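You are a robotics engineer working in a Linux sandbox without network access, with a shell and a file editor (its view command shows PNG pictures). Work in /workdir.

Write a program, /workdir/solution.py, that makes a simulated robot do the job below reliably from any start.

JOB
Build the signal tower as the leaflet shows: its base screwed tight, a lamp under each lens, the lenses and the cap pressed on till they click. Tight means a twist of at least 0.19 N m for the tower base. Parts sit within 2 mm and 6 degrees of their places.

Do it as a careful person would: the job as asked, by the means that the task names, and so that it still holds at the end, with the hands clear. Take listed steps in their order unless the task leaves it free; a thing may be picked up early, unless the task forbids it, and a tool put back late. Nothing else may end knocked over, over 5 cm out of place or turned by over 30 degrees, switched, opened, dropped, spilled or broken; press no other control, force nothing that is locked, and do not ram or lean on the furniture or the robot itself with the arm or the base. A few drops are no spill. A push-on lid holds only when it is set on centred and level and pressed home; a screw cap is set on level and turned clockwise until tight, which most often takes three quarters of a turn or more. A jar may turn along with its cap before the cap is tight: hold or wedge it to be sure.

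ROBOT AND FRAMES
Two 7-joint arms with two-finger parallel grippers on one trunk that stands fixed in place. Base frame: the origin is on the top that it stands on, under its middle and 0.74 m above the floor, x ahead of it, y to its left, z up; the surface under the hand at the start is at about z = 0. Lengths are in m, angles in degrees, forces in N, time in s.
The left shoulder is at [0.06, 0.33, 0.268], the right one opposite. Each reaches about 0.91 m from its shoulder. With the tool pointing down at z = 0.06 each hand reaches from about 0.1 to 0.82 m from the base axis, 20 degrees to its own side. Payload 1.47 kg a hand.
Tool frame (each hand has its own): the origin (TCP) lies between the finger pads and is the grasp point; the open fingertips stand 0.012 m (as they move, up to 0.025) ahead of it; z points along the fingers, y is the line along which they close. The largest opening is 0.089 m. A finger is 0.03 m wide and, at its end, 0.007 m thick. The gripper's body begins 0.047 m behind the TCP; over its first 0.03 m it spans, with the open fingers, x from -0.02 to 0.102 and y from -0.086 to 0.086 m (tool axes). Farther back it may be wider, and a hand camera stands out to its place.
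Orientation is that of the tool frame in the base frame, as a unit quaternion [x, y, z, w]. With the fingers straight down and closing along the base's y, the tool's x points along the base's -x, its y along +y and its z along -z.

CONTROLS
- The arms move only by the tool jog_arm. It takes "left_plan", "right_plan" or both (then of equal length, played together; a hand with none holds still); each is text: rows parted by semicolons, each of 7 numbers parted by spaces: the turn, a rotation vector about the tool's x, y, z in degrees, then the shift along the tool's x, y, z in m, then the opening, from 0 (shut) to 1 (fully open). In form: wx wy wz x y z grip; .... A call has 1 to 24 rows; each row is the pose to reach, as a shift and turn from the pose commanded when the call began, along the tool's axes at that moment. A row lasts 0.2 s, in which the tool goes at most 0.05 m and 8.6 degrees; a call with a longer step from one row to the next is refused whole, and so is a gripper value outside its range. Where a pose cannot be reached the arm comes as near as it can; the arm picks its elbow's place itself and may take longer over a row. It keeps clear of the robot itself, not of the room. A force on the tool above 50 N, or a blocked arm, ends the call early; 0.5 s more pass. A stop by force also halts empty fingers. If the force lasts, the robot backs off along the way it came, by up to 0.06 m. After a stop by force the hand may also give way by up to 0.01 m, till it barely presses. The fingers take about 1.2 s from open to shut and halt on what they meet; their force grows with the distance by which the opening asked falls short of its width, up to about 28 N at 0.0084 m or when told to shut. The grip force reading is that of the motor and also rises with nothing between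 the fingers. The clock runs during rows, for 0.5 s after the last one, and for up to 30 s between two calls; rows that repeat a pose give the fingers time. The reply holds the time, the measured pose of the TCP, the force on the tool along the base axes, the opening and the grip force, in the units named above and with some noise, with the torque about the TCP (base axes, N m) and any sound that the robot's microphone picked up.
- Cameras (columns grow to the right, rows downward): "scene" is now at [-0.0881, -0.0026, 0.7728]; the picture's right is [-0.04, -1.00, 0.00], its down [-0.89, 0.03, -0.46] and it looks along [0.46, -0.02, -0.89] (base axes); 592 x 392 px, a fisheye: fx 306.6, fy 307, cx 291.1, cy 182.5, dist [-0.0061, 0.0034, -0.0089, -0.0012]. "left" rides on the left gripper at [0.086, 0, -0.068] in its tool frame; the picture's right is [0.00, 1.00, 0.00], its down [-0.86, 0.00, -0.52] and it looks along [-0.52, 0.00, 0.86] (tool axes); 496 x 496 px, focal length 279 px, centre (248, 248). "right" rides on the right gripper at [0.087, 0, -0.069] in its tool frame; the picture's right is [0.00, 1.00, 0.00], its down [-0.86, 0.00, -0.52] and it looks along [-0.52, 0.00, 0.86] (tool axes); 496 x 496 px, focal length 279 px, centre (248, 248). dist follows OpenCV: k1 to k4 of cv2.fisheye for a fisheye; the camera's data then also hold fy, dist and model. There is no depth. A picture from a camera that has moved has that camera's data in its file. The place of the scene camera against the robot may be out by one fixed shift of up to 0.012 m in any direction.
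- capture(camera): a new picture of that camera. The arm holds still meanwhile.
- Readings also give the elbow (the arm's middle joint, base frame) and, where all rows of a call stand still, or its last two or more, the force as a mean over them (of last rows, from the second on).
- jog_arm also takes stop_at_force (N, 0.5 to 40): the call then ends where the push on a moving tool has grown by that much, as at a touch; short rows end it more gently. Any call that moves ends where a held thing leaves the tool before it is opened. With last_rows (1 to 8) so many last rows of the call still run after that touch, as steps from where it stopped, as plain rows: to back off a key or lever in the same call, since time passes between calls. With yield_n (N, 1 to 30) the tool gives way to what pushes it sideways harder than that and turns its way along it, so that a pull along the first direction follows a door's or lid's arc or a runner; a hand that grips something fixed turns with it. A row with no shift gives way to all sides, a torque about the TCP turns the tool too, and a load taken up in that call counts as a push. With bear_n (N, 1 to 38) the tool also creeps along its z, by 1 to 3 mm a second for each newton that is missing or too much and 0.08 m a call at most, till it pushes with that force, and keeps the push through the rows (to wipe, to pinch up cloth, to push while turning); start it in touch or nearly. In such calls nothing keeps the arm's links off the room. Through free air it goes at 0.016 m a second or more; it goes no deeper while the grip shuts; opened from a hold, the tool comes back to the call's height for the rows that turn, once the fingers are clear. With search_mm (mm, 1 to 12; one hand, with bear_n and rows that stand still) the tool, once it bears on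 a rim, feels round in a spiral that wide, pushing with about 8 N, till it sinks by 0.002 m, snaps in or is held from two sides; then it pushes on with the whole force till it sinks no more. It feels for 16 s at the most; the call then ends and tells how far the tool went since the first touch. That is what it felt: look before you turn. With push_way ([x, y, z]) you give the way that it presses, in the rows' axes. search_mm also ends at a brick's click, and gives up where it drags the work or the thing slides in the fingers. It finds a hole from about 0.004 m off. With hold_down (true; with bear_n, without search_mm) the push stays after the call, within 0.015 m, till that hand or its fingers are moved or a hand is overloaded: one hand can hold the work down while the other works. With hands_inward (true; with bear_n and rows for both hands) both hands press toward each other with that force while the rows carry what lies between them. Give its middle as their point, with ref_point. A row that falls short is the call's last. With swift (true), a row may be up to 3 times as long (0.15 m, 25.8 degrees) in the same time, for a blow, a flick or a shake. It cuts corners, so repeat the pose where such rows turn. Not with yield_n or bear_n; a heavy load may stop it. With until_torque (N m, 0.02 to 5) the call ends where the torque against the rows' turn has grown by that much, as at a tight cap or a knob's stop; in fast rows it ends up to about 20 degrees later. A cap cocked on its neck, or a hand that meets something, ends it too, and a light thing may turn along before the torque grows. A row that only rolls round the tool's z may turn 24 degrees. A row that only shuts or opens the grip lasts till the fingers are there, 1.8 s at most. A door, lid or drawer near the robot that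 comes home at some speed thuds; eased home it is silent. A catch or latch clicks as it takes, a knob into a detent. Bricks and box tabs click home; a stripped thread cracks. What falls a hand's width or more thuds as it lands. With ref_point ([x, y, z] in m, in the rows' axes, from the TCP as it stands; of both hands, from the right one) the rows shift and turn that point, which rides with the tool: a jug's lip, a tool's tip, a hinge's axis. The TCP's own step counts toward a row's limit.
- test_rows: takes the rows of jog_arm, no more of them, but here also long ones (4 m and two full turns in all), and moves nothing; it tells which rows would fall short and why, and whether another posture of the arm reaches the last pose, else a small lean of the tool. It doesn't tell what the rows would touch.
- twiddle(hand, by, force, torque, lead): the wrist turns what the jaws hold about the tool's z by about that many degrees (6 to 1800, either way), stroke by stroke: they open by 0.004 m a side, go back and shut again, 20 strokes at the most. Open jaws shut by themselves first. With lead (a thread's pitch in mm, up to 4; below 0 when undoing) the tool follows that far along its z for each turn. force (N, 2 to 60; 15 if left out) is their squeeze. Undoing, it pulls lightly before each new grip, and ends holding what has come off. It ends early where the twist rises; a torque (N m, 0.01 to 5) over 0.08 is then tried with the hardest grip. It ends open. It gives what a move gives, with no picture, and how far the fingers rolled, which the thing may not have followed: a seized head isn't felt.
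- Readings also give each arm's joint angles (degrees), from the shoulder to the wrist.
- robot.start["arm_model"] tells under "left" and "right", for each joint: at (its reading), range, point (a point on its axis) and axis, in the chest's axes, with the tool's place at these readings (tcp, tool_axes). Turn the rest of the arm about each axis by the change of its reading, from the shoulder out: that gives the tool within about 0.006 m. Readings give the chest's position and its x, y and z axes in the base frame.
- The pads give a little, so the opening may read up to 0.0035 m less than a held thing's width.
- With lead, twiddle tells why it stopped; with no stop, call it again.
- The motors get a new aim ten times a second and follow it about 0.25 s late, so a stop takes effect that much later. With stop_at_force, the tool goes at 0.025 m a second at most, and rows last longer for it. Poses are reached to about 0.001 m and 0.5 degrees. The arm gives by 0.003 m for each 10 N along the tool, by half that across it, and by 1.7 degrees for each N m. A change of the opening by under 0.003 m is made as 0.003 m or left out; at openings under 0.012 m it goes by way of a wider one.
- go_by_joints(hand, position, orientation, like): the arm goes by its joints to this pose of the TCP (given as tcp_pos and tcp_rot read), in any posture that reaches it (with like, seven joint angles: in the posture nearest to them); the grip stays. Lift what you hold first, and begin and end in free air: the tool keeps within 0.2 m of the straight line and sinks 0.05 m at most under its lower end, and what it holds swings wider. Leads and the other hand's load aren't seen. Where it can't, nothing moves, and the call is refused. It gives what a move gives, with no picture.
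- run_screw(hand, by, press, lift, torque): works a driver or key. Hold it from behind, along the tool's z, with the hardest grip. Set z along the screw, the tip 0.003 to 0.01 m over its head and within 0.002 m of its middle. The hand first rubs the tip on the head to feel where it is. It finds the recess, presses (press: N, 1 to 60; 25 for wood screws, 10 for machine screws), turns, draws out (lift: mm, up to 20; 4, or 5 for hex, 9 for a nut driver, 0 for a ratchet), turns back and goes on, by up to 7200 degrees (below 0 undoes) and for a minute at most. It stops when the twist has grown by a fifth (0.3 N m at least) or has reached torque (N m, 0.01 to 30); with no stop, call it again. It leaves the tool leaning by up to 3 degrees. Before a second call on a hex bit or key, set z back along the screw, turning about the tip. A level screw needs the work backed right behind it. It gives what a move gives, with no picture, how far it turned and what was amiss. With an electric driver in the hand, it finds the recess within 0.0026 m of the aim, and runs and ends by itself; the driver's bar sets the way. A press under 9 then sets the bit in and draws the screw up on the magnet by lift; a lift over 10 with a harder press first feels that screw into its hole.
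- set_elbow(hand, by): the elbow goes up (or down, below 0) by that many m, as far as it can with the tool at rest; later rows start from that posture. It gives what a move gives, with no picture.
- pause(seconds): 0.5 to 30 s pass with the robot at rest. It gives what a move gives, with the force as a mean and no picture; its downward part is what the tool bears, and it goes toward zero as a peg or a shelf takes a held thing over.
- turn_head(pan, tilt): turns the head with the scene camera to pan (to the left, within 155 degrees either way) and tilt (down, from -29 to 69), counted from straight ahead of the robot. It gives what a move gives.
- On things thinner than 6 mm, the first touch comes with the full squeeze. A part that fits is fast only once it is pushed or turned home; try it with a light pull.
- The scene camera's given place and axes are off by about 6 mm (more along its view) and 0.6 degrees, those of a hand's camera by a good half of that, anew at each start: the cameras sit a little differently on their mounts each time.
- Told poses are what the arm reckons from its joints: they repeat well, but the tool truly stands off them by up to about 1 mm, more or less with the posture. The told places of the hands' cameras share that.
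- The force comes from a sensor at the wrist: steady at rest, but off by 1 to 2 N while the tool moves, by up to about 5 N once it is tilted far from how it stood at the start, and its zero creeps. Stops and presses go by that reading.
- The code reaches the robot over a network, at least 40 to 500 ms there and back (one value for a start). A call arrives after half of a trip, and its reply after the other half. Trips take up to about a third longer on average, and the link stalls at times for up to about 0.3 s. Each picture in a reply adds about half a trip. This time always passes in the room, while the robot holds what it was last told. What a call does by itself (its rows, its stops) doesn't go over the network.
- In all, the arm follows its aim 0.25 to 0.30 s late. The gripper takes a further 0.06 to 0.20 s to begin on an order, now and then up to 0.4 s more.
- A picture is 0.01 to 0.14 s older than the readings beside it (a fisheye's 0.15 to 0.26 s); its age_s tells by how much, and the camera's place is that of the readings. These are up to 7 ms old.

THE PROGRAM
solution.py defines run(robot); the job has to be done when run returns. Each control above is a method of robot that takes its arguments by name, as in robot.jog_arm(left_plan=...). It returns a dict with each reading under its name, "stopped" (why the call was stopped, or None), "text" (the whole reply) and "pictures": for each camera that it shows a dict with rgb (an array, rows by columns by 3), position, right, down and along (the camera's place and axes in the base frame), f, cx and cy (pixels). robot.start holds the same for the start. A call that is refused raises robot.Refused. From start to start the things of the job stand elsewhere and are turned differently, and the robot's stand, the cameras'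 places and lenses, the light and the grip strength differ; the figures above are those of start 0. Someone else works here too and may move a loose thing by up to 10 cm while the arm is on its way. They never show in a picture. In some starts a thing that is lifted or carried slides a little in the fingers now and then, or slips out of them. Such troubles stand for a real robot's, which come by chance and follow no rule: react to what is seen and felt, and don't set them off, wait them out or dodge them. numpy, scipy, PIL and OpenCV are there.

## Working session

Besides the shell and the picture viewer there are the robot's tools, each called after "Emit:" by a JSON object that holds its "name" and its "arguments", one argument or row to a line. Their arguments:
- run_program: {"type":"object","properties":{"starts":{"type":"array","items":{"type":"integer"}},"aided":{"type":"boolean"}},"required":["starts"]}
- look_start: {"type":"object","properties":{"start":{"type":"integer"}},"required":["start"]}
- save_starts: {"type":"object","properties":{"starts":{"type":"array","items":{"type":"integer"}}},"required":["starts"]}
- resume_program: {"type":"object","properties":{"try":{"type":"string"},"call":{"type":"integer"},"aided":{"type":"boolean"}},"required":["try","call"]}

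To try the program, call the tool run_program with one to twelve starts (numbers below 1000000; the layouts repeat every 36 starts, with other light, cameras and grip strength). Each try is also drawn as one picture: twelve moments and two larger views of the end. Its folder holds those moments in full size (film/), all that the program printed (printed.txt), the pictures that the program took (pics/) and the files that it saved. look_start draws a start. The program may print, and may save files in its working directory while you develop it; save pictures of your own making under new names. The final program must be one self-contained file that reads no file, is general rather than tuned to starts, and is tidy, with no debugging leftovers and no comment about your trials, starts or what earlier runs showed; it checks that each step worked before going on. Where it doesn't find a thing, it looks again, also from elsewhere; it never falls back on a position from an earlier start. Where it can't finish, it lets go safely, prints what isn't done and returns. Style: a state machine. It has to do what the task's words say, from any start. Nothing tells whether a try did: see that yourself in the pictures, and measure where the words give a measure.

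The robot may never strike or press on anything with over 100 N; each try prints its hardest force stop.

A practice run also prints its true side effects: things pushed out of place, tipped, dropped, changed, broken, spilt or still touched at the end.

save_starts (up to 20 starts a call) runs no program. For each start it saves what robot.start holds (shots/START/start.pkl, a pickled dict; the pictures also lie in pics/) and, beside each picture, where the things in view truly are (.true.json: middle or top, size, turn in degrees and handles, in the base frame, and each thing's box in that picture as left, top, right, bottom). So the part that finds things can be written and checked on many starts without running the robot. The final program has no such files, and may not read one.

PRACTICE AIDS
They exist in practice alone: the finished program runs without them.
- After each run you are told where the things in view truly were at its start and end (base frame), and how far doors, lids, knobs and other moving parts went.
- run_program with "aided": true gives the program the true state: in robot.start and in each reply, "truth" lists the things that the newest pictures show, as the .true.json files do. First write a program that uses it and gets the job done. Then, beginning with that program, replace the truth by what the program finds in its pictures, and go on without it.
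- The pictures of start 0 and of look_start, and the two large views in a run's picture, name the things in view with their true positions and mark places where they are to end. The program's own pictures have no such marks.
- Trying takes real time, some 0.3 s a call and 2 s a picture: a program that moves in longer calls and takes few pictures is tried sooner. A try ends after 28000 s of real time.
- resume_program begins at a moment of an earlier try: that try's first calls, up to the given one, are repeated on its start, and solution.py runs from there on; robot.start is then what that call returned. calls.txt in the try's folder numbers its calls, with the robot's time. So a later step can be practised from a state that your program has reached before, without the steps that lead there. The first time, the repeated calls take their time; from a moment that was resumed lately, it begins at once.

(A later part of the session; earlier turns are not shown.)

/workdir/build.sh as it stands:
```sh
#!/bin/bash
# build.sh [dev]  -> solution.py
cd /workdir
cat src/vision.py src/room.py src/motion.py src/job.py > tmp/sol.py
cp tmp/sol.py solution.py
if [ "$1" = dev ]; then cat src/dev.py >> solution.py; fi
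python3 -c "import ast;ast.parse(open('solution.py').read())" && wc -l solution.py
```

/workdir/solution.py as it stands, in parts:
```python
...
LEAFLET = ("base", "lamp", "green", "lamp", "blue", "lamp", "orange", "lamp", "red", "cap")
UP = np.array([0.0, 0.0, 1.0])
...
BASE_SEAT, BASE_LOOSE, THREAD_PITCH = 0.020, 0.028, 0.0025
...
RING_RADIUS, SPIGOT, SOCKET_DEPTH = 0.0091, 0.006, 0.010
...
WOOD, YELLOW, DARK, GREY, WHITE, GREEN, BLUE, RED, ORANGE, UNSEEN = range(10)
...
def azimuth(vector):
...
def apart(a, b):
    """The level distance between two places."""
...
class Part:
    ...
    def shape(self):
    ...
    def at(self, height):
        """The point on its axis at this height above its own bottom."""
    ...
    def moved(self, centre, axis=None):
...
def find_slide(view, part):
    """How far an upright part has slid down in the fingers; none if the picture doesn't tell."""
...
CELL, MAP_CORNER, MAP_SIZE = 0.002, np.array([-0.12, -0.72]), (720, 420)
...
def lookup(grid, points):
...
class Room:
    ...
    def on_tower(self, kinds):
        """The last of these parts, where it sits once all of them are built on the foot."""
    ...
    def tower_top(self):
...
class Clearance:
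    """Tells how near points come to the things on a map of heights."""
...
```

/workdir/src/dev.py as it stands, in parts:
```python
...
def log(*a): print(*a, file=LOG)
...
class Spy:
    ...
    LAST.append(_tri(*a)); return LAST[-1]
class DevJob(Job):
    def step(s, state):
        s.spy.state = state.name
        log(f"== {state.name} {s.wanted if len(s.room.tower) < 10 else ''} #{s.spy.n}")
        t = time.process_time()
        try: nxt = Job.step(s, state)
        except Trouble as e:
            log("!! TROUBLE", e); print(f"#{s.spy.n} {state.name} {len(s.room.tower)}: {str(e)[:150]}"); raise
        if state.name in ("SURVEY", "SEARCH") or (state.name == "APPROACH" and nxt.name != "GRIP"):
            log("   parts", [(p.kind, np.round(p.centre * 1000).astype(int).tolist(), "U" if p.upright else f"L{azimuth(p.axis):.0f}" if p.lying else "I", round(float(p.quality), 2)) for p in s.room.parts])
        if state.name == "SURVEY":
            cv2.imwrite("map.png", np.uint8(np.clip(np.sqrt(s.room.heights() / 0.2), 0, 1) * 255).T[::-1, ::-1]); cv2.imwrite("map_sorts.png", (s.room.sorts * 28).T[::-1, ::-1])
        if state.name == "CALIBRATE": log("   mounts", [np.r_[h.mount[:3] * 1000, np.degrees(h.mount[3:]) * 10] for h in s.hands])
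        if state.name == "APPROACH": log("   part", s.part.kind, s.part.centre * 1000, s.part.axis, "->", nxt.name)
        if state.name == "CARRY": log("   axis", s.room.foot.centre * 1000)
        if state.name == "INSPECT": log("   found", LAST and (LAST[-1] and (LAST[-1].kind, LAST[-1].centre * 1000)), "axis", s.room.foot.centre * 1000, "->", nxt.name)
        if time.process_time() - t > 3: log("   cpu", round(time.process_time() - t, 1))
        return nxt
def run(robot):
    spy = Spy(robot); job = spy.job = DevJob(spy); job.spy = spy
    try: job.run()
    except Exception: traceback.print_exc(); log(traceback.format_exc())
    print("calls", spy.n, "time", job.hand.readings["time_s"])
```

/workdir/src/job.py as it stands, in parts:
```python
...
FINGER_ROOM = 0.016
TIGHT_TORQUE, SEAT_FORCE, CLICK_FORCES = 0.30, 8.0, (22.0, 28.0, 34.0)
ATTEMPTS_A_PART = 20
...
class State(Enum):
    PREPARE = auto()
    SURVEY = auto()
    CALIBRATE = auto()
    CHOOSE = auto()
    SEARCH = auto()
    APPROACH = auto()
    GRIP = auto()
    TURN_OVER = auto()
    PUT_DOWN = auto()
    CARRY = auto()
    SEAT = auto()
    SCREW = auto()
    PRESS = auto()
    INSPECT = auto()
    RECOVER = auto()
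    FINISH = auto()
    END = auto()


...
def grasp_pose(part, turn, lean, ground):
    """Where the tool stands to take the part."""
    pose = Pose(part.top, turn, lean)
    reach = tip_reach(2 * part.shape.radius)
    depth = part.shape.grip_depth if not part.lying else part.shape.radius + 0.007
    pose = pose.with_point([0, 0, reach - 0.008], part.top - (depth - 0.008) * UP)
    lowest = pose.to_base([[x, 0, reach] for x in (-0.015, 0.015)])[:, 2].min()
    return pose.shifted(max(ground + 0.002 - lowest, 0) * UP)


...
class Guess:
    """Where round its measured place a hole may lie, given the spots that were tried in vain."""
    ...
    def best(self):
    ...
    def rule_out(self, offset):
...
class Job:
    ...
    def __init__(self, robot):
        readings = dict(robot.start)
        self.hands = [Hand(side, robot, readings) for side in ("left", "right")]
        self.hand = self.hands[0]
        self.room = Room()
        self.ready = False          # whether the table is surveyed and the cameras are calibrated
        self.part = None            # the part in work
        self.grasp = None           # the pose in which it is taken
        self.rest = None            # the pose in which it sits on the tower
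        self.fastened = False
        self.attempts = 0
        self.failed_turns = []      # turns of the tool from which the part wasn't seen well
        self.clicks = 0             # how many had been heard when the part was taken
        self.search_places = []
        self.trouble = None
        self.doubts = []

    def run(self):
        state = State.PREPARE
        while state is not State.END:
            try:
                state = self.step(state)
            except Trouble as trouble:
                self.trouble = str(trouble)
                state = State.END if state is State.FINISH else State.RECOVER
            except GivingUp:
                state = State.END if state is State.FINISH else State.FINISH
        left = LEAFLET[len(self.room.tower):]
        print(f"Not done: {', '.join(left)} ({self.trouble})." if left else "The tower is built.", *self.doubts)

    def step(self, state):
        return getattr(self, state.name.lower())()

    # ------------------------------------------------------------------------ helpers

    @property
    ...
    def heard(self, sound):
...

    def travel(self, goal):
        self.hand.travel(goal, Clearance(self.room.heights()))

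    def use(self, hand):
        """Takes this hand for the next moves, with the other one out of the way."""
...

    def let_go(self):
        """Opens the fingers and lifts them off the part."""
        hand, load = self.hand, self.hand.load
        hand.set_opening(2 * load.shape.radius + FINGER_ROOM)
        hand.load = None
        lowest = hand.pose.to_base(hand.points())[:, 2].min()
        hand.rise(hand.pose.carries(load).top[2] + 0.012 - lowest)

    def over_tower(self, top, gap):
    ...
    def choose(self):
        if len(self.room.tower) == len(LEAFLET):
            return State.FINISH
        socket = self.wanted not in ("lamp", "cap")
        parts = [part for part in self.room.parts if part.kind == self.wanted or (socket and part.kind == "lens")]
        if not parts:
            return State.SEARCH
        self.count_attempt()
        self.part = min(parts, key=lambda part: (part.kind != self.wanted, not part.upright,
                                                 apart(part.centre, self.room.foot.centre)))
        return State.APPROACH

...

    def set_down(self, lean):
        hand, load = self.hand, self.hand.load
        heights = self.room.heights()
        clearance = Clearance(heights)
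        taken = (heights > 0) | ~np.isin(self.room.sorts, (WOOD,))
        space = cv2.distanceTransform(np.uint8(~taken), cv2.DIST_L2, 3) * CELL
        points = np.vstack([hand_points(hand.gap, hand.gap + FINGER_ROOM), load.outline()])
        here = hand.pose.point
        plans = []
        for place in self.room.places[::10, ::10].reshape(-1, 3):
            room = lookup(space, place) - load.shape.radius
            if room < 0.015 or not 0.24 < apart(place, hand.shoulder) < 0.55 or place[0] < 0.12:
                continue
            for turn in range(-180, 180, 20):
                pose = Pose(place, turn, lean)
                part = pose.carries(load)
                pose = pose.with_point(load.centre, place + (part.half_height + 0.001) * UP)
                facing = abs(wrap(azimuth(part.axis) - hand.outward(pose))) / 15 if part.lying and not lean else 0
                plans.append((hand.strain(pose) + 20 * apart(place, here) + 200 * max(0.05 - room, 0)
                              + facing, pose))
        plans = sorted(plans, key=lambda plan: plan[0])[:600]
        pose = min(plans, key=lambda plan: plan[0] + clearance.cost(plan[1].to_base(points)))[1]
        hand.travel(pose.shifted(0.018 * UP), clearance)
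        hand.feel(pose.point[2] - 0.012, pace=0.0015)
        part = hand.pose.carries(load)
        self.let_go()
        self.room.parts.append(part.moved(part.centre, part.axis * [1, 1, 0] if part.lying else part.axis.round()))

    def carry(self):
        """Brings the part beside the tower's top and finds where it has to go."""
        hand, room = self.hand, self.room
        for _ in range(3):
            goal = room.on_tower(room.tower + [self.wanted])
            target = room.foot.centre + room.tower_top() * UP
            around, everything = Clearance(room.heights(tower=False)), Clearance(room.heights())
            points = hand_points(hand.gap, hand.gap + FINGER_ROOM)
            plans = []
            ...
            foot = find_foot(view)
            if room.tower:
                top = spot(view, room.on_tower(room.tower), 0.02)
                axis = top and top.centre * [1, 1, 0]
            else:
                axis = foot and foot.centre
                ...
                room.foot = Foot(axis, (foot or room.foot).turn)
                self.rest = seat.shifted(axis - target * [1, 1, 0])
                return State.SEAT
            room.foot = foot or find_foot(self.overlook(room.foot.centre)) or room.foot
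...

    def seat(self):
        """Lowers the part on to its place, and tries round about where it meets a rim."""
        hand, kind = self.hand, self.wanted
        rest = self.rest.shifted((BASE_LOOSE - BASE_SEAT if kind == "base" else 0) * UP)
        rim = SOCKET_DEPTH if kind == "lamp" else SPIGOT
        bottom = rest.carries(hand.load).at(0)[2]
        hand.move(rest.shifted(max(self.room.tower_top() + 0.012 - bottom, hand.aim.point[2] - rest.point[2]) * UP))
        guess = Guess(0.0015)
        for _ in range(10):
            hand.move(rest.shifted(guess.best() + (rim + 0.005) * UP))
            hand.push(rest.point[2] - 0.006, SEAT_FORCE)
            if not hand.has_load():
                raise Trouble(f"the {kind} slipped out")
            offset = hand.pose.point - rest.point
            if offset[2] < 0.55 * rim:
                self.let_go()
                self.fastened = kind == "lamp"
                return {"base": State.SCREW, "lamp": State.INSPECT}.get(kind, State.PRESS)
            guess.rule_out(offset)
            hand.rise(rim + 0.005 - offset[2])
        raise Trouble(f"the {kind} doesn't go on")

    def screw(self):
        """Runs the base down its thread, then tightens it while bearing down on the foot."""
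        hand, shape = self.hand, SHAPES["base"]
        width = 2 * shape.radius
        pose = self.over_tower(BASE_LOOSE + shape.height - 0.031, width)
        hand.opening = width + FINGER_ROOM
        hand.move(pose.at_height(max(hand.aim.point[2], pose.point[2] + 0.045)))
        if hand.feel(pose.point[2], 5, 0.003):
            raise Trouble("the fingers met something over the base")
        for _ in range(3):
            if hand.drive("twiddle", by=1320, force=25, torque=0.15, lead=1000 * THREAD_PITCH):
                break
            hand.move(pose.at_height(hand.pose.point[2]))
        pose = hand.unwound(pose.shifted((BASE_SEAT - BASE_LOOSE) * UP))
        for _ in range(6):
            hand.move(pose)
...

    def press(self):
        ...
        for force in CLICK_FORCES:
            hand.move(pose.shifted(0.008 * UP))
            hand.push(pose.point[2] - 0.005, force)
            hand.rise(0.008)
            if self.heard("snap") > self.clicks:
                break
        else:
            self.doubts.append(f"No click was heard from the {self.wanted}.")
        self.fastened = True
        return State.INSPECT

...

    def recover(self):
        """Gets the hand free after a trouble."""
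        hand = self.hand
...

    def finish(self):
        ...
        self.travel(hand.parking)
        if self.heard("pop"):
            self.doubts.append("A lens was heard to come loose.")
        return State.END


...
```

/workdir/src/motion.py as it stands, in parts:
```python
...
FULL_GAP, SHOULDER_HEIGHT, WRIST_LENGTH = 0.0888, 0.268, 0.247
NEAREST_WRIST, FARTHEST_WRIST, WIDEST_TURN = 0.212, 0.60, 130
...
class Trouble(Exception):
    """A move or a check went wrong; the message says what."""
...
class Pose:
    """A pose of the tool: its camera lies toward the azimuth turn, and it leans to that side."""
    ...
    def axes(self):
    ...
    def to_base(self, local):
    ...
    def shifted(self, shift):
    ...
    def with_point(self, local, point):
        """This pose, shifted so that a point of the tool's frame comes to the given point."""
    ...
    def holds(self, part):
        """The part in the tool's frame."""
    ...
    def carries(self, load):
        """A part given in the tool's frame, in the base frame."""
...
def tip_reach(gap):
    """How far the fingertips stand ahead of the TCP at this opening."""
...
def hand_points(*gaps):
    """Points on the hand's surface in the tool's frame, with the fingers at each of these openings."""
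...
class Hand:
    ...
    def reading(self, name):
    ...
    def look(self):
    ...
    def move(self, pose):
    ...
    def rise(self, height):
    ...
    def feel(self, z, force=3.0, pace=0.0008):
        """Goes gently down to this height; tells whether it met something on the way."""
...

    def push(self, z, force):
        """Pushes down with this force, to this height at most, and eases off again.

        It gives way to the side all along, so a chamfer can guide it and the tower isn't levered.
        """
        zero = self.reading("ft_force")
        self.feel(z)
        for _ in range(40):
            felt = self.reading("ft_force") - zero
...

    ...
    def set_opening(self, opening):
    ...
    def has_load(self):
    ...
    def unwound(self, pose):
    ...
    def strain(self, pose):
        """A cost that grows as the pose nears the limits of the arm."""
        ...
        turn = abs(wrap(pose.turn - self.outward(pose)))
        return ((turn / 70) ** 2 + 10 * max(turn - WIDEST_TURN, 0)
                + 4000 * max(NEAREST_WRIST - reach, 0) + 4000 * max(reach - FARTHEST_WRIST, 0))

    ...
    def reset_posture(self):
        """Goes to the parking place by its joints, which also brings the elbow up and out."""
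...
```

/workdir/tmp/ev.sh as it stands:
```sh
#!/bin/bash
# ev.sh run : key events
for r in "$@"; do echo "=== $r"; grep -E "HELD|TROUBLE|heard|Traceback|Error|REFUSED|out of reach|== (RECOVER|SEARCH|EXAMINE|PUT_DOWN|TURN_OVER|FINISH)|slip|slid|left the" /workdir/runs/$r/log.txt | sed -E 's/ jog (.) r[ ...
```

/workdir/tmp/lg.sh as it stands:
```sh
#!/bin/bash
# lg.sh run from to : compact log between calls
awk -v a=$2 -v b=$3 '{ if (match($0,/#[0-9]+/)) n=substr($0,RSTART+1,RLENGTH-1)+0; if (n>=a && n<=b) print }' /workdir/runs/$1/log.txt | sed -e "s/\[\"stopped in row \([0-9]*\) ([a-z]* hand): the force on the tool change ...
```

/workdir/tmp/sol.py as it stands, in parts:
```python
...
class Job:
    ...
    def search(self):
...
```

```bash
cd /workdir && python3 - <<'E'
import re
p='src/job.py'; s=open(p).read()
def rep(a,b,cnt=1):
    global s
    assert s.count(a)==cnt,(a,s.count(a))
    s=s.replace(a,b)

rep('''    INSPECT = auto()
''','''    INSPECT = auto()
    MEND = auto()
''')
rep('''    pose = Pose(part.top, turn, lean)
    reach = tip_reach(2 * part.shape.radius)
    depth = part.shape.grip_depth if not part.lying else part.shape.radius + 0.007
    pose = pose.with_point([0, 0, reach - 0.008], part.top - (depth - 0.008) * UP)
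''','''    if part.lying:      # so near its top that the fingers clear the table once it is stood up
        point = part.at(max(part.shape.height / 2, 0.022))
    else:
        point = part.top - (part.shape.grip_depth - 0.008) * UP
    reach = tip_reach(2 * part.shape.radius)
    pose = Pose(point, turn, lean).with_point([0, 0, reach - 0.008], point)
''')
rep('''        self.rest = None            # the pose in which it sits on the tower
''','''        self.seating = None         # how the tool is turned to put it on the tower
''')
rep('''        self.search_places = []
        self.trouble = None
        self.doubts = []
''','''        self.search_places = []
        self.suspects = [LEAFLET[:count] for count in 2 * (3, 5, 7, 9)]     # the tower up to each lens
        self.trouble = None
''')
rep('''        left = LEAFLET[len(self.room.tower):]
        print(f"Not done: {', '.join(left)} ({self.trouble})." if left else "The tower is built.", *self.doubts)
''','''        left = LEAFLET[len(self.room.tower):]
        if left:
            print(f"Not done: {', '.join(left)} ({self.trouble}).")
        elif self.unlatched() > 0:
            print("Not done: all parts are on the tower, but not all of them were heard to click.")
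        else:
            print("The tower is built.")
''')
rep('''    def travel(self, goal):
''','''    def unlatched(self):
        """How many of the lenses and the cap on the tower are loose, going by what was heard."""
        pressed = [kind for kind in self.room.tower if kind not in ("base", "lamp")]
        return len(pressed) - self.heard("snap") + self.heard("pop")

    def travel(self, goal):
''')
rep('''    def let_go(self):
''','''    def gauge(self, view=None):
        """Allows for how far the held part has slid down in the fingers; a lamp is too small to tell."""
        hand = self.hand
        part = hand.pose.carries(hand.load)
        if part.kind != "lamp":
            slide = find_slide(view or hand.look(), part)
            hand.load = hand.pose.holds(part.moved(part.centre - slide * UP))

    def let_go(self):
''')
rep('''        if len(self.room.tower) == len(LEAFLET):
            return State.FINISH
''','''        if len(self.room.tower) == len(LEAFLET):
            return State.MEND if self.unlatched() > 0 and self.suspects else State.FINISH
''')
a=s.index('    def set_down(self, lean):'); b=s.index('    def carry(self):')
s=s[:a]+'''    def set_down(self, lean):
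        """Sets the held part on a free place, where it can be taken well again, with the tool at this lean."""
        hand, load = self.hand, self.hand.load
        heights = self.room.heights()
        clearance = Clearance(heights)
        taken = (heights > 0) | (self.room.sorts != WOOD)
        space = cv2.distanceTransform(np.uint8(~taken), cv2.DIST_L2, 3) * CELL
        here = hand.unwound(hand.pose)
        plans = []
        for place in self.room.places[::12, ::12].reshape(-1, 3):
            room = lookup(space, place) - load.shape.radius
            if room < 0.015 or not 0.24 < apart(place, hand.shoulder) < 0.55 or place[0] < 0.12:
                continue
            for turn in range(-180, 180, 20):
                pose = Pose(place, turn, lean)
                pose = pose.with_point(load.centre, place + (pose.carries(load).half_height + 0.001) * UP)
                part = pose.carries(load)
                poses = [pose] + [grasp_pose(part, azimuth(part.axis), 30, 0)] * bool(part.lying)
                plans.append((sum(map(hand.strain, poses)) + 20 * apart(place, here.point) + 200 * max(0.05 - room, 0)
                              + abs(hand.unwound(pose).turn - here.turn) / 60, poses))
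        points = hand_points(hand.gap, hand.gap + FINGER_ROOM)
        plans = sorted(plans, key=lambda plan: plan[0])[:1000]
        pose = min(plans, key=lambda plan: plan[0] + sum(clearance.cost(p.to_base(points)) for p in plan[1]))[1][0]
        hand.travel(pose.shifted(0.018 * UP), clearance)
        hand.feel(pose.point[2] - 0.012, pace=0.0015)
        part = hand.pose.carries(load)
        self.let_go()
        self.room.parts.append(part.moved(part.centre, part.axis * [1, 1, 0] if part.lying else part.axis.round()))

'''+s[b:]
rep('''                self.rest = seat.shifted(axis - target * [1, 1, 0])
''','''                self.seating = seat
                self.gauge(view)
''')
a=s.index('    def seat(self):'); b=s.index('    def screw(self):')
s=s[:a]+'''    def seat(self):
        """Lowers the part over its place, and tries round about where it meets a rim.

        A lens or the cap is let go just short of its catch, so that the grip can't lever the tower.
        """
        hand, kind = self.hand, self.wanted
        goal = self.room.on_tower(self.room.tower + [kind])
        rest = goal.centre + (BASE_LOOSE - BASE_SEAT if kind == "base" else 0) * UP
        rim = SOCKET_DEPTH if kind == "lamp" else SPIGOT
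        floor = -0.006 if kind in ("base", "lamp") else 0.003

        def holding_at(offset):
            return self.seating.with_point(hand.load.centre, rest + offset)

        def offset_now():
            return hand.pose.carries(hand.load).centre - rest

        hand.move(holding_at(max(self.room.tower_top() + 0.012 - goal.at(0)[2], offset_now()[2]) * UP))
        guess = Guess(0.0015)
        for _ in range(10):
            hand.move(holding_at(guess.best() + (rim + 0.009) * UP))
            self.gauge()
            hand.push(holding_at(floor * UP).point[2], SEAT_FORCE)
            if not hand.has_load():
                raise Trouble(f"the {kind} slipped out")
            if offset_now()[2] > 0.75 * rim:
                self.gauge()
            if offset_now()[2] <= 0.75 * rim or self.heard("snap") > self.clicks:
                self.let_go()
                self.fastened = kind == "lamp"
                return {"base": State.SCREW, "lamp": State.INSPECT}.get(kind, State.PRESS)
            guess.rule_out(offset_now())
            hand.rise(rim + 0.009 - offset_now()[2])
        raise Trouble(f"the {kind} doesn't go on")

'''+s[b:]
rep('''            hand.move(pose.shifted(0.008 * UP))
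            hand.push(pose.point[2] - 0.005, force)
            hand.rise(0.008)
            if self.heard("snap") > self.clicks:
                break
        else:
            self.doubts.append(f"No click was heard from the {self.wanted}.")
''','''            hand.move(pose.shifted(0.009 * UP))
            hand.push(pose.point[2] - 0.005, force)
            hand.rise(0.009)
            if self.heard("snap") > self.clicks:
                break
''')
rep('''    def recover(self):
''','''    def mend(self):
        """Takes a lens that may have come loose from the side, and presses it on again."""
        lens = self.room.on_tower(self.suspects.pop(0))
        width = 2 * lens.shape.radius
        clearance, points = Clearance(self.room.heights(tower=False)), hand_points(width, width + FINGER_ROOM)
        plans = []
        for hand in self.hands:
            for turn in range(-180, 180, 10):
                grasp = Pose(lens.centre, turn, -80).with_point([0, 0, 0.012], lens.centre - 0.002 * UP)
                ready = grasp.shifted(-0.06 * grasp.axes[:, 2])
                cost = sum(hand.strain(pose) + clearance.cost(pose.to_base(points)) for pose in (grasp, ready))
                plans.append((cost, hand, grasp, ready))
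        _, hand, grasp, ready = min(plans, key=lambda plan: plan[0])
        self.use(hand)
        hand.opening = width + FINGER_ROOM
        self.travel(ready)
        hand.move(grasp)
        hand.set_opening(0.0)
        hand.push(grasp.point[2] - 0.006, MEND_FORCE)
        hand.set_opening(width + FINGER_ROOM)
        hand.move(ready)
        return State.CHOOSE

    def recover(self):
''')
rep('''            hand.load = None
            hand.set_opening(hand.gap + FINGER_ROOM)
        hand.reset_posture()
''','''            hand.load = None
        hand.set_opening(min(hand.gap + FINGER_ROOM, FULL_GAP))
        hand.reset_posture()
''')
rep('''        if self.heard("pop"):
            self.doubts.append("A lens was heard to come loose.")
''','')
rep('TIGHT_TORQUE, SEAT_FORCE, CLICK_FORCES = 0.30, 8.0, (22.0, 28.0, 34.0)','TIGHT_TORQUE, SEAT_FORCE, CLICK_FORCES, MEND_FORCE = 0.30, 8.0, (22.0, 28.0, 34.0), 21.0')
open(p,'w').write(s)

p='src/motion.py'; s=open(p).read()
rep('''        return ((turn / 70) ** 2 + 10 * max(turn - WIDEST_TURN, 0)
''','''        straight_wrist = max(-pose.lean - 15, 0) * max(np.cos(np.radians(turn)) + 0.45, 0)
        return ((turn / 70) ** 2 + 10 * max(turn - WIDEST_TURN, 0) + straight_wrist
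''')
open(p,'w').write(s)

p='src/dev.py'; s=open(p).read()
rep('''class DevJob(Job):
    def step(s, state):
        s.spy.state = state.name
''','''import zlib, base64
def enc(x):
    if isinstance(x, (Part, Foot, Pose)): return {"__c": type(x).__name__, **{k: enc(v) for k, v in vars(x).items()}}
    if isinstance(x, list): return [enc(v) for v in x]
    return x
def dec(x):
    if isinstance(x, dict) and "__c" in x: return globals()[x["__c"]](**{k: dec(v) for k, v in x.items() if k != "__c"})
    if isinstance(x, list): return [dec(v) for v in x]
    return x
def snapshot(s, state):
    d = dict(state=state.name, n=s.spy.n, hand=s.hands.index(s.hand), part_index=next((i for i, p in enumerate(s.room.parts) if p is s.part), None),
             job={k: enc(v) for k, v in vars(s).items() if k not in ("hands", "hand", "room", "spy", "first")},
             room={k: enc(v) for k, v in vars(s.room).items() if k != "places"},
             readings={k: v for k, v in s.hand.readings.items() if k not in ("pictures", "truth", "arm_model")},
             hands=[{k: enc(v) for k, v in vars(h).items() if k in ("mount", "opening", "load", "aim", "heard")} for h in s.hands])
    open(f"s{s.spy.n:04d}_{state.name}.bin", "wb").write(zlib.compress(pickle.dumps(d), 3))
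SNAP = None
class DevJob(Job):
    first = None
    def step(s, state):
        if s.first: state, s.first = s.first, None
        if state.name not in ("CHOOSE", "PREPARE"): snapshot(s, state)
        s.spy.state = state.name
''')
rep('''    spy = Spy(robot); job = spy.job = DevJob(spy); job.spy = spy
''','''    spy = Spy(robot)
    if SNAP: d = pickle.loads(zlib.decompress(base64.b64decode(SNAP))); spy.start = d["readings"]
    job = spy.job = DevJob(spy); job.spy = spy
    if SNAP:
        vars(job).update({k: dec(v) for k, v in d["job"].items()}); vars(job.room).update({k: dec(v) for k, v in d["room"].items()})
        for h, e in zip(job.hands, d["hands"]): vars(h).update({k: dec(v) for k, v in e.items()})
        job.hand, job.first, spy.n = job.hands[d["hand"]], State[d["state"]], d["n"]
        if d["part_index"] is not None: job.part = job.room.parts[d["part_index"]]
        if "experiment" in globals() and not experiment(job): return
''')
open(p,'w').write(s)
E
cat > resume.sh <<'E'
#!/bin/bash
# resume.sh RUN CALL [experiment.py] : dev build that goes on from the snapshot at that call
cd /workdir; ./build.sh dev
f=$(ls -t runs/$1/s$(printf %04d $2)_*.bin | head -1); echo $f
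echo "SNAP = '$(base64 -w0 $f)'" >> solution.py
[ -n "$3" ] && cat $3 >> solution.py
true
E
chmod +x resume.sh; ./build.sh dev
sed -i 's/|slip|slid|left the"/|slip|slid|left the|leant|MEND"/' tmp/ev.sh
```

```text
1766 solution.py
```

Emit:
{"name": "run_program", "arguments": {
  "starts": [2,4,8,22,32,35],
  "aided": true
}}

```text
start 2: the program ran to its end; ended at 811 s after 412 calls; force stops 0; side effects: none; picture: runs/034_start2/film.png
truly, at the start (base frame, m): weighted tower foot middle [0.317, 0.037, 0.017], turned 64.0 degrees; plug-in lamp middle [0.322, 0.384, 0.009], turned -10.0 degrees; plug-in lamp middle [0.254, 0.198, 0.02], turned -149.0 degrees; plug-in lamp middle [0.372, 0.362, 0.016], turned 43.0 degrees; plug-in lamp middle [0.405, 0.208, 0.02], turned -90.0 degrees; tower base middle [0.254, 0.265, 0.024], turned -101.0 degrees; green lens middle [0.344, -0.201, 0.026], turned 107.0 degrees; blue lens middle [0.428, -0.234, 0.022], turned 136.0 degrees; orange lens middle [0.256, -0.217, 0.026], turned -4.0 degrees; red lens middle [0.248, -0.123, 0.026], turned 111.0 degrees; tower cap middle [0.387, 0.294, 0.014], turned -159.0 degrees; lamp tray middle [0.321, 0.25, 0.007], turned -90.0 degrees; signal tower leaflet middle [0.56, 0.074, 0.133], turned -90.0 degrees; box of terminals middle [0.748, -0.119, 0.215], turned -90.0 degrees; lens tray middle [0.291, -0.17, 0.006], turned -90.0 degrees; box of terminals middle [0.748, -0.117, 0.165], turned -91.0 degrees
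truly, at the end (base frame, m): weighted tower foot middle [0.317, 0.038, 0.017], turned 64.0 degrees; tower base middle [0.317, 0.038, 0.04], turned -95.0 degrees; green lens middle [0.317, 0.038, 0.076], turned 129.0 degrees; blue lens middle [0.317, 0.038, 0.114], turned 166.0 degrees; orange lens middle [0.317, 0.038, 0.152], turned -6.0 degrees; red lens middle [0.317, 0.038, 0.191], turned 111.0 degrees; tower cap middle [0.317, 0.038, 0.217], turned -149.0 degrees; orange work t-shirt middle [0.273, 0.569, 0.04], its own corners (two of the hem, then the upper outer ends) [[0.151, 0.572, 0.002], [0.282, 0.581, 0.002], [0.175, 0.456, 0.009], [0.188, 0.633, 0.001]], the middle of its top edge [0.388, 0.543, 0.005], 14% lying open; lamp tray middle [0.321, 0.25, 0.007], turned -90.0 degrees; lens tray middle [0.291, -0.17, 0.006], turned -90.0 degrees
The tower is built.
calls 412 time 810.7

start 4: the program ran to its end; ended at 954 s after 420 calls; force stops 0; side effects: none; picture: runs/034_start4/film.png
truly, at the start (base frame, m): weighted tower foot middle [0.217, 0.001, 0.017], turned 51.0 degrees; plug-in lamp middle [0.369, 0.177, 0.02], turned 76.0 degrees; plug-in lamp middle [0.206, 0.147, 0.02], turned -12.0 degrees; plug-in lamp middle [0.353, 0.313, 0.016], turned 146.0 degrees; plug-in lamp middle [0.413, 0.334, 0.009], turned -1.0 degrees; tower base middle [0.166, 0.235, 0.02], turned 0.0 degrees; green lens middle [0.332, -0.261, 0.026], turned 90.0 degrees; blue lens middle [0.25, -0.179, 0.026], turned 90.0 degrees; orange lens middle [0.332, -0.179, 0.026], turned 90.0 degrees; red lens middle [0.25, -0.261, 0.026], turned 90.0 degrees; tower cap middle [0.408, 0.235, 0.014], turned 175.0 degrees; signal tower leaflet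 middle [0.558, 0.02, 0.133], turned -90.0 degrees; lens tray middle [0.291, -0.22, 0.006], turned -90.0 degrees; lamp tray middle [0.321, 0.2, 0.007], turned -90.0 degrees; box of crimp lugs middle [0.738, -0.015, 0.2], turned -91.0 degrees; box of terminals middle [0.748, -0.169, 0.215], turned -90.0 degrees
truly, at the end (base frame, m): weighted tower foot middle [0.217, 0.001, 0.017], turned 51.0 degrees; tower base middle [0.217, 0.001, 0.04], turned -17.0 degrees; green lens middle [0.217, 0.001, 0.076], turned 100.0 degrees; blue lens middle [0.217, 0.001, 0.114], turned 50.0 degrees; orange lens middle [0.217, 0.001, 0.152], turned 100.0 degrees; red lens middle [0.217, 0.001, 0.191], turned 115.0 degrees; tower cap middle [0.217, 0.001, 0.217], turned -133.0 degrees; orange work t-shirt middle [0.273, 0.519, 0.04], its own corners (two of the hem, then the upper outer ends) [[0.151, 0.522, 0.002], [0.282, 0.531, 0.002], [0.175, 0.406, 0.009], [0.188, 0.583, 0.001]], the middle of its top edge [0.388, 0.493, 0.005], 14% lying open; lens tray middle [0.291, -0.22, 0.006], turned -90.0 degrees; lamp tray middle [0.321, 0.2, 0.007], turned -90.0 degrees
The tower is built.
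calls 420 time 953.8

start 8: the program ran to its end; ended at 856 s after 407 calls; force stops 0; side effects: none; picture: runs/034_start8/film.png
truly, at the start (base frame, m): weighted tower foot middle [0.192, 0.092, 0.017], turned 124.0 degrees; plug-in lamp middle [0.327, 0.303, 0.02], turned 143.0 degrees; plug-in lamp middle [0.247, 0.274, 0.02], turned -30.0 degrees; plug-in lamp middle [0.303, 0.349, 0.02], turned 96.0 degrees; plug-in lamp middle [0.33, 0.413, 0.016], turned 42.0 degrees; tower base middle [0.227, 0.417, 0.02], turned 109.0 degrees; green lens middle [0.332, -0.161, 0.026], turned 90.0 degrees; blue lens middle [0.415, -0.175, 0.022], turned -99.0 degrees; orange lens middle [0.332, -0.079, 0.026], turned 90.0 degrees; red lens middle [0.256, -0.127, 0.026], turned -103.0 degrees; tower cap middle [0.384, 0.342, 0.014], turned 86.0 degrees; signal tower leaflet middle [0.569, 0.079, 0.133], turned -91.0 degrees; box of terminals middle [0.748, -0.069, 0.215], turned -90.0 degrees; box of crimp lugs middle [0.738, 0.085, 0.2], turned -91.0 degrees; box of crimp lugs middle [0.832, 0.086, 0.2], turned -91.0 degrees; box of wood screws middle [0.733, 0.226, 0.17], turned -91.0 degrees
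truly, at the end (base frame, m): weighted tower foot middle [0.193, 0.093, 0.017], turned 124.0 degrees; tower base middle [0.193, 0.093, 0.04], turned -122.0 degrees; green lens middle [0.193, 0.093, 0.076], turned -168.0 degrees; blue lens middle [0.193, 0.093, 0.114], turned -28.0 degrees; orange lens middle [0.193, 0.093, 0.152], turned 100.0 degrees; red lens middle [0.193, 0.093, 0.191], turned -102.0 degrees; tower cap middle [0.193, 0.093, 0.218], turned -26.0 degrees; lamp tray middle [0.321, 0.3, 0.007], turned -90.0 degrees; orange work t-shirt middle [0.273, 0.619, 0.04], its own corners (two of the hem, then the upper outer ends) [[0.151, 0.622, 0.002], [0.282, 0.631, 0.002], [0.175, 0.506, 0.009], [0.188, 0.683, 0.001]], the middle of its top edge [0.388, 0.593, 0.005], 14% lying open; lens tray middle [0.291, -0.12, 0.006], turned -90.0 degrees
The tower is built.
calls 407 time 855.5

start 22: the program ran to its end; ended at 892 s after 413 calls; force stops 0; side effects: none; picture: runs/034_start22/film.png
truly, at the start (base frame, m): weighted tower foot middle [0.343, -0.024, 0.017], turned 130.0 degrees; plug-in lamp middle [0.389, 0.331, 0.009], turned -169.0 degrees; plug-in lamp middle [0.274, 0.166, 0.02], turned -156.0 degrees; plug-in lamp middle [0.352, 0.184, 0.02], turned -60.0 degrees; plug-in lamp middle [0.398, 0.188, 0.02], turned 173.0 degrees; tower base middle [0.149, 0.209, 0.02], turned -63.0 degrees; green lens middle [0.31, -0.273, 0.026], turned 94.0 degrees; blue lens middle [0.416, -0.207, 0.022], turned -11.0 degrees; orange lens middle [0.243, -0.173, 0.026], turned -103.0 degrees; red lens middle [0.235, -0.269, 0.026], turned -148.0 degrees; tower cap middle [0.338, 0.248, 0.014], turned -80.0 degrees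; signal tower leaflet middle [0.561, -0.01, 0.133], turned -90.0 degrees; lamp tray middle [0.321, 0.2, 0.007], turned -90.0 degrees; lens tray middle [0.291, -0.22, 0.006], turned -90.0 degrees; box of terminals middle [0.748, -0.169, 0.215], turned -90.0 degrees; box of crimp lugs middle [0.738, -0.015, 0.2], turned -91.0 degrees
truly, at the end (base frame, m): weighted tower foot middle [0.343, -0.024, 0.017], turned 130.0 degrees; tower base middle [0.343, -0.024, 0.04], turned -56.0 degrees; green lens middle [0.343, -0.024, 0.076], turned 134.0 degrees; blue lens middle [0.343, -0.024, 0.114], turned -32.0 degrees; orange lens middle [0.343, -0.024, 0.152], turned -119.0 degrees; red lens middle [0.343, -0.024, 0.191], turned -148.0 degrees; tower cap middle [0.343, -0.024, 0.217], turned -59.0 degrees; orange work t-shirt middle [0.273, 0.519, 0.04], its own corners (two of the hem, then the upper outer ends) [[0.151, 0.522, 0.002], [0.282, 0.531, 0.002], [0.175, 0.406, 0.009], [0.187, 0.583, 0.001]], the middle of its top edge [0.388, 0.493, 0.005], 14% lying open; lens tray middle [0.291, -0.22, 0.006], turned -90.0 degrees; lamp tray middle [0.321, 0.2, 0.007], turned -90.0 degrees
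The tower is built.
calls 413 time 891.9

start 32: the program ran to its end; ended at 834 s after 408 calls; force stops 0; side effects: none; picture: runs/034_start32/film.png
truly, at the start (base frame, m): weighted tower foot middle [0.336, -0.003, 0.017], turned 135.0 degrees; plug-in lamp middle [0.35, 0.329, 0.009], turned -22.0 degrees; plug-in lamp middle [0.272, 0.148, 0.02], turned 16.0 degrees; plug-in lamp middle [0.418, 0.27, 0.02], turned 26.0 degrees; plug-in lamp middle [0.291, 0.191, 0.02], turned -172.0 degrees; tower base middle [0.278, 0.252, 0.024], turned -59.0 degrees; green lens middle [0.332, -0.261, 0.026], turned 90.0 degrees; blue lens middle [0.25, -0.179, 0.026], turned 90.0 degrees; orange lens middle [0.332, -0.179, 0.026], turned 90.0 degrees; red lens middle [0.41, -0.243, 0.022], turned 25.0 degrees; tower cap middle [0.366, 0.236, 0.014], turned 90.0 degrees; signal tower leaflet middle [0.561, 0.008, 0.133], turned -91.0 degrees; box of crimp lugs middle [0.738, -0.015, 0.2], turned -91.0 degrees; lens tray middle [0.291, -0.22, 0.006], turned -90.0 degrees; lamp tray middle [0.321, 0.2, 0.007], turned -90.0 degrees; box of wood screws middle [0.733, 0.126, 0.17], turned -91.0 degrees
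truly, at the end (base frame, m): weighted tower foot middle [0.336, -0.002, 0.017], turned 135.0 degrees; tower base middle [0.336, -0.002, 0.04], turned -51.0 degrees; green lens middle [0.336, -0.002, 0.076], turned 90.0 degrees; blue lens middle [0.336, -0.002, 0.114], turned 122.0 degrees; orange lens middle [0.336, -0.002, 0.152], turned 100.0 degrees; red lens middle [0.336, -0.002, 0.191], turned 25.0 degrees; tower cap middle [0.336, -0.002, 0.217], turned 110.0 degrees; orange work t-shirt middle [0.273, 0.519, 0.04], its own corners (two of the hem, then the upper outer ends) [[0.151, 0.522, 0.002], [0.282, 0.531, 0.002], [0.175, 0.406, 0.009], [0.188, 0.583, 0.001]], the middle of its top edge [0.388, 0.493, 0.005], 14% lying open; lens tray middle [0.291, -0.22, 0.006], turned -90.0 degrees; lamp tray middle [0.321, 0.2, 0.007], turned -90.0 degrees
The tower is built.
calls 408 time 834.1

start 35: the program ran to its end; ended at 885 s after 401 calls; force stops 0; side effects: none; picture: runs/034_start35/film.png
truly, at the start (base frame, m): weighted tower foot middle [0.223, -0.013, 0.017], turned -178.0 degrees; plug-in lamp middle [0.369, 0.163, 0.02], turned 110.0 degrees; plug-in lamp middle [0.273, 0.159, 0.02], turned -59.0 degrees; plug-in lamp middle [0.408, 0.329, 0.009], turned -169.0 degrees; plug-in lamp middle [0.405, 0.158, 0.02], turned -90.0 degrees; tower base middle [0.149, 0.21, 0.02], turned -62.0 degrees; green lens middle [0.408, -0.225, 0.022], turned -70.0 degrees; blue lens middle [0.334, -0.249, 0.026], turned -13.0 degrees; orange lens middle [0.332, -0.179, 0.026], turned 90.0 degrees; red lens middle [0.25, -0.261, 0.026], turned 90.0 degrees; tower cap middle [0.325, 0.225, 0.014], turned 14.0 degrees; lamp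 tray middle [0.321, 0.2, 0.007], turned -90.0 degrees; signal tower leaflet middle [0.561, -0.01, 0.133], turned -90.0 degrees; box of wood screws middle [0.733, 0.126, 0.17], turned -91.0 degrees; box of terminals middle [0.748, 0.265, 0.165], turned -89.0 degrees; lens tray middle [0.291, -0.22, 0.006], turned -90.0 degrees
truly, at the end (base frame, m): weighted tower foot middle [0.223, -0.013, 0.017], turned -178.0 degrees; tower base middle [0.223, -0.013, 0.04], turned -53.0 degrees; green lens middle [0.223, -0.013, 0.076], turned -74.0 degrees; blue lens middle [0.223, -0.013, 0.114], turned -14.0 degrees; orange lens middle [0.223, -0.013, 0.152], turned 100.0 degrees; red lens middle [0.223, -0.013, 0.191], turned 111.0 degrees; tower cap middle [0.223, -0.013, 0.217], turned -6.0 degrees; orange work t-shirt middle [0.273, 0.519, 0.04], its own corners (two of the hem, then the upper outer ends) [[0.151, 0.522, 0.002], [0.282, 0.531, 0.002], [0.175, 0.406, 0.009], [0.188, 0.583, 0.001]], the middle of its top edge [0.388, 0.493, 0.005], 14% lying open; lens tray middle [0.291, -0.22, 0.006], turned -90.0 degrees; lamp tray middle [0.321, 0.2, 0.007], turned -90.0 degrees
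The tower is built.
calls 401 time 884.6
```

```bash
cd /workdir && tmp/ev.sh 034_start{2,4,8,22,32,35} | grep -v "HELD\|snap" ; n=$(grep "== SEAT cap" runs/034_start8/log.txt | sed 's/.*#//'); tmp/lg.sh 034_start8 $n $((n+30)) 120
```

```text
=== 034_start2
== TURN_OVER lamp #288
== TURN_OVER lamp #301
== FINISH #411
=== 034_start4
== TURN_OVER lamp #293
== TURN_OVER lamp #305
== FINISH #419
=== 034_start8
 #65 t208 jog l r24 p[191.6 92.4 52.8] y69 l1 F[-0.2 0. -0.5] Tz0.00 g66.5 [135, -101, -83, 161, -87, 102, -175] ['left hand out of reach, a
 #66 t209 jog l r3 p[191.9 92.3 53.1] y68 l1 F[ 0.4 0.1 -0.7] Tz0.00 g66.5 ['left hand out of reach, approached as far as the arm can: row 1
== FINISH #406
=== 034_start22
== TURN_OVER lamp #290
== TURN_OVER lamp #302
== FINISH #412
=== 034_start32
== TURN_OVER lamp #286
== TURN_OVER lamp #298
== FINISH #407
=== 034_start35
== TURN_OVER lamp #280
== TURN_OVER lamp #292
== FINISH #400
 #378 look left foot[193, 93, 17]y124 red[193, 93, 191] HELD true-believed [-0.4 -0. -0.9] tilt 0
 axis [193.3 93.3 0. ]
== SEAT cap #378
 #379 t808 jog l r5 p[194.4 93.1 272.9] y-40 l0 F[ 0. 0.3 -0.8] Tz0.01 g49.7 
 #380 t810 jog l r3 p[193.3 92.8 249.6] y-40 l0 F[ 0.1 0.6 -0.8] Tz0.01 g49.7 
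 #381 look left HELD true-believed [-0.6 -0.1 1.1] tilt 0
 #382 t815 jog l r14 {3.0} p[194. 92.4 240.3] y-40 l-0 F[-0.1 -0.8 0. ] Tz0.01 g49.7 [125, -65, -45, 146, -39, 90, 62] [
 #383 t816 jog l r3 p[194. 92.4 239.1] y-40 l-0 F[-0.3 -1.1 -0.5] Tz0.01 g49.7 
 #384 t817 jog l r3 p[194. 92.4 239.1] y-40 l-0 F[-0.2 -0.9 -0.8] Tz0.01 g49.7 
 #385 t819 jog l r1 p[194. 92.4 239.1] y-40 l-0 F[-0.2 0.1 -0.5] Tz0.01 g66.5 
 #386 t820 jog l r3 p[193.8 92.6 261.5] y-40 l-0 F[ 0. 0.2 -0.8] Tz0.01 g66.5 
== PRESS cap #386
 #387 t822 jog l r3 p[193.5 93.9 271.8] y-40 l-0 F[-0.1 -0.1 -1. ] Tz0.00 g66.5 
 #388 t824 jog l r1 p[193.3 93.9 271.8] y-40 l-0 F[ 0.4 0. -0.9] Tz0.00 g0.0 
 #389 t825 jog l r3 p[193.1 93.5 259.5] y-40 l-0 F[0.3 0.3 0. ] Tz0.01 g0.0 
 #390 t828 jog l r18 {3.0} p[193.6 93.1 252.3] y-40 l-0 F[0.1 0.7 0. ] Tz0.01 g0.0 [125, -64, -43, 145, -38, 91, 62] ['h
 #391 t830 jog l r3 p[193.7 93. 252.3] y-40 l-0 F[0. 0.8 1.6] Tz0.00 g0.0 
 #392 t831 jog l r3 p[193.7 93.5 252.3] y-40 l-0 F[ 0.1 -0.1 3.9] Tz0.00 g0.0 
 #393 t832 jog l r3 p[193.9 93.1 252.2] y-40 l0 F[-0.6 0.9 5.9] Tz0.00 g0.0 
 #394 t834 jog l r3 p[193.6 93.1 252.2] y-40 l-0 F[-0.6 0.6 9.8] Tz-0.01 g0.0 
 #395 t835 jog l r3 p[193.3 92.9 252.2] y-40 l-0 F[ 0.1 1. 11.9] Tz-0.02 g0.0 
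 #396 t837 jog l r3 p[193.7 92.7 252.2] y-40 l-0 F[-0.7 1.6 13.9] Tz0.00 g0.0 
 #397 t838 jog l r3 p[193.3 93. 252.2] y-40 l-0 F[ 0. 1.3 15.5] Tz-0.01 g0.0 
 #398 t840 jog l r3 p[193.1 93.1 252.1] y-40 l-0 F[ 0.1 1.2 17.6] Tz-0.01 g0.0 
 #399 t841 jog l r3 p[193.2 92.8 252.1] y-40 l-0 F[ 0. 1.8 21.6] Tz-0.01 g0.0 
 #400 t842 jog l r3 p[193.1 93.2 252.1] y-40 l-0 F[ 0. 1.3 23. ] Tz0.01 g0.0 
 #401 t845 jog l r9 p[193.6 93.2 252.3] y-40 l-0 F[-0.3 -0.3 -0.3] Tz0.00 g0.0 [124, -64, -43, 145, -38, 91, 61] 
 #402 t846 jog l r3 p[193.4 93.2 260.7] y-40 l-0 F[ 0. -0.1 -1.1] Tz0.00 g0.0 
== INSPECT cap #402
 #403 t848 jog l r5 p[192.8 93.5 283.2] y-40 l-0 F[-0.1 -0.1 -0.6] Tz0.00 g75.7 
 #404 look left foot[193, 93, 17]y124 red[193, 93, 191] cap[193, 93, 218]
 #405 t851 jog l r7 p[136.5 141.1 287.9] y-40 l-0 F[ 0.1 0. -1.2] Tz0.00 g75.7 [122, -70, -29, 147, -27, 100, 67] 
 #406 look left foot[193, 93, 17]y124 red[193, 93, 191] cap[193, 93, 218]
 found ('cap', array([194. , 93.4, 217.5])) axis [193.3 93.3 0. ] -> CHOOSE
== CHOOSE #406
== FINISH #406
 #407 t856 jog l r15 p[300.1 399.8 340.2] y-0 l-0 F[ 0.1 -0.2 -1.1] Tz0.01 g75.7 [96, -91, -30, 127, -45, 134, 61] 
```

```bash
cd /workdir && cat > tmp/presses.py <<'E'
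import sys,re,numpy as np
for run in sys.argv[1:]:
    txt=open(f'/workdir/runs/{run}/log.txt').read(); out=[]
    for m in re.finditer(r'== PRESS (\w+) #(\d+)\n(.*?)(?=\n==)',txt,re.S):
        L=[l for l in m.group(3).split('\n') if ' p[' in l]
        P=[np.array(re.search(r' p\[([^]]*)\]',l).group(1).split(),float) for l in L]
        F=[np.array(re.search(r' F\[([^]]*)\]',l).group(1).split(),float) for l in L]
        f=[i for i,l in enumerate(L) if 'stop_at_force' in l][0]
        s=[i for i,l in enumerate(L) if 'snap' in l]
        low=min(p[2] for p in P)
        side=max(np.hypot(*(x-F[f-1])[:2]) for x in F)
        out.append(f"{m.group(1)[:2]} d{P[f][2]-low:.1f} "+(f"@{s[0]-f}:{F[s[0]-1][2]:.0f}-{F[s[0]][2]:.0f}N" if s else "none")+f" s{side:.1f}")
    print(run[4:].ljust(8),' | '.join(out))
E
python3 tmp/presses.py 034_start{2,4,8,22,32,35} 025_start{13,25} 024_start1; tmp/lg.sh 034_start8 382 382 400;  tmp/lg.sh 034_start8 390 390 400; n=$(grep "== PRESS red" runs/034_start8/log.txt | sed 's/.*#//'); tmp/lg.sh 034_start8 $((n+3)) $((n+16)) 100
```

```text
start2   gr d1.5 @10:19-18N s2.8 | bl d1.3 @10:18-18N s2.4 | or d1.2 @11:18-20N s2.6 | re d1.6 @10:16-18N s2.0 | ca d1.2 @5:10-11N s1.6
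start4   gr d1.1 @9:16-19N s3.0 | bl d1.4 @10:18-20N s2.3 | or d1.3 @10:17-18N s2.2 | re d1.3 @9:16-16N s2.2 | ca d1.3 @5:7-9N s1.5
start8   gr d1.3 @10:19-20N s2.3 | bl d1.5 @9:16-17N s2.8 | or d1.0 @10:16-18N s2.2 | re d1.3 @11:17-18N s1.7 | ca d0.2 @0:0-0N s1.6
start22  gr d1.0 @9:17-17N s2.2 | bl d1.2 @10:18-19N s2.6 | or d1.4 @10:16-19N s2.2 | re d1.1 @10:17-17N s1.8 | ca d1.4 @5:11-11N s2.1
start32  gr d1.4 @10:17-19N s2.6 | bl d1.3 @10:17-18N s2.1 | or d1.3 @10:16-19N s2.2 | re d1.2 @11:18-19N s2.4 | ca d1.5 @5:10-11N s1.4
start35  gr d1.1 @10:17-19N s2.7 | bl d1.4 @9:16-17N s2.6 | or d1.1 @9:16-18N s2.8 | re d1.3 @10:17-18N s2.4 | ca d1.1 @5:8-10N s1.5
start13  gr d1.0 @9:18-19N s3.1 | bl d0.9 @9:17-17N s2.8 | or d1.6 @10:16-18N s2.2 | re d1.2 @10:17-18N s1.7 | ca d1.5 @5:10-11N s2.1
start25  gr d1.4 @10:18-20N s2.8 | bl d1.3 @10:18-20N s2.4 | or d1.6 @10:17-19N s2.0 | re d1.4 @10:17-19N s2.2 | ca d1.6 @5:11-11N s1.7
start1   gr d1.0 @9:17-17N s3.2 | bl d1.4 @9:18-17N s2.9 | or d1.3 @9:16-17N s2.1 | re d1.3 @9:16-17N s2.1 | ca d0.3 none s1.8
 #382 t815 jog l r14 {3.0} p[194. 92.4 240.3] y-40 l-0 F[-0.1 -0.8 0. ] Tz0.01 g49.7 [125, -65, -45, 146, -39, 90, 62] [stop14]
 #390 t828 jog l r18 {3.0} p[193.6 93.1 252.3] y-40 l-0 F[0.1 0.7 0. ] Tz0.01 g0.0 [125, -64, -43, 145, -38, 91, 62] ['heard: snap', "stopped in row 13 (left hand): the force on the tool changed by as much as was asked; the commanded pose now lies on the row's line, as far along as the tool got"]
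 #346 t748 jog r r3 p[192.3 93.4 245.5] y50 l-0 F[ 1. -1. 0.3] Tz0.00 g0.0 
 #347 t752 jog r r18 {3.0} p[192.6 93.4 238.1] y50 l-0 F[ 0.7 -1.1 0.9] Tz0.00 g0.0 [63, -6, 10, 121
 #348 t753 jog r r3 p[192.6 93.5 238. ] y50 l-0 F[ 0.6 -1.3 2.6] Tz0.00 g0.0 
 #349 t754 jog r r3 p[192.7 93.7 238. ] y50 l-0 F[ 0.4 -1.6 4.3] Tz0.00 g0.0 
 #350 t756 jog r r3 p[192.2 93.9 237.9] y50 l-0 F[ 1.4 -2. 5.7] Tz0.01 g0.0 
 #351 t757 jog r r3 p[192.3 93.7 237.9] y50 l-0 F[ 0.9 -1.9 8.8] Tz0.00 g0.0 
 #352 t759 jog r r3 p[192.7 93.9 237.8] y50 l-0 F[ 0.3 -2.3 10.4] Tz0.01 g0.0 
 #353 t760 jog r r3 p[192.6 93.4 237.8] y50 l-0 F[ 0.5 -1.8 11.6] Tz0.00 g0.0 
 #354 t761 jog r r3 p[192.6 93.6 237.7] y50 l-1 F[ 0.4 -2. 13.1] Tz0.01 g0.0 
 #355 t763 jog r r3 p[192.2 93.5 237.7] y50 l-1 F[ 1. -1.8 14.4] Tz0.00 g0.0 
 #356 t764 jog r r3 p[192.4 93.7 237.6] y50 l-1 F[ 0.4 -2.6 16.1] Tz0.01 g0.0 
 #357 t766 jog r r3 p[192.1 93.7 237.4] y50 l-1 F[ 0.9 -2.2 16.9] Tz0.01 g0.0 
 #358 t767 jog r r3 p[192. 93.1 236.8] y50 l-1 F[ 0.9 -2.1 17.9] Tz0.01 g0.0 ['heard: snap']
 #359 t768 jog r r3 p[192. 93.1 236.8] y50 l-1 F[ 0.7 -2.7 20.5] Tz0.01 g0.0 
```

```bash
cd /workdir && python3 - <<'E'
p='src/job.py'; s=open(p).read()
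def rep(a,b,cnt=1):
    global s
    assert s.count(a)==cnt,(a,s.count(a))
    s=s.replace(a,b)
rep('floor = -0.006 if kind in ("base", "lamp") else 0.003','floor = -0.006 if kind in ("base", "lamp") else 0.0036')
rep('0.75 * rim','0.8 * rim',2)
rep('''            hand.push(pose.point[2] - 0.005, force)
''','''            hand.push(pose.point[2] - 0.005, force, slow=0.0085)
''')
rep('''            hand.push(holding_at(floor * UP).point[2], SEAT_FORCE)
''','''            hand.push(holding_at(floor * UP).point[2], SEAT_FORCE)
''')
rep('''        hand.push(grasp.point[2] - 0.006, MEND_FORCE)
''','''        hand.push(grasp.point[2] - 0.006, MEND_FORCE, slow=0.006)
''')
open(p,'w').write(s)
p='src/motion.py'; s=open(p).read()
rep('''    def push(self, z, force):
        """Pushes down with this force, to this height at most, and eases off again.

        It gives way to the side all along, so a chamfer can guide it and the tower isn't levered.
        """
        zero = self.reading("ft_force")
        self.feel(z)
''','''    def push(self, z, force, slow=0.0):
        """Pushes down with this force, to this height at most, and eases off again.

        From the first touch, or from slow above that height, it goes step by step and gives way to
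        the side, so a chamfer can guide it and the tower isn't levered.
        """
        zero = self.reading("ft_force")
        self.feel(z + slow)
''')
open(p,'w').write(s)
E
./build.sh dev
```

```text
1767 solution.py
```

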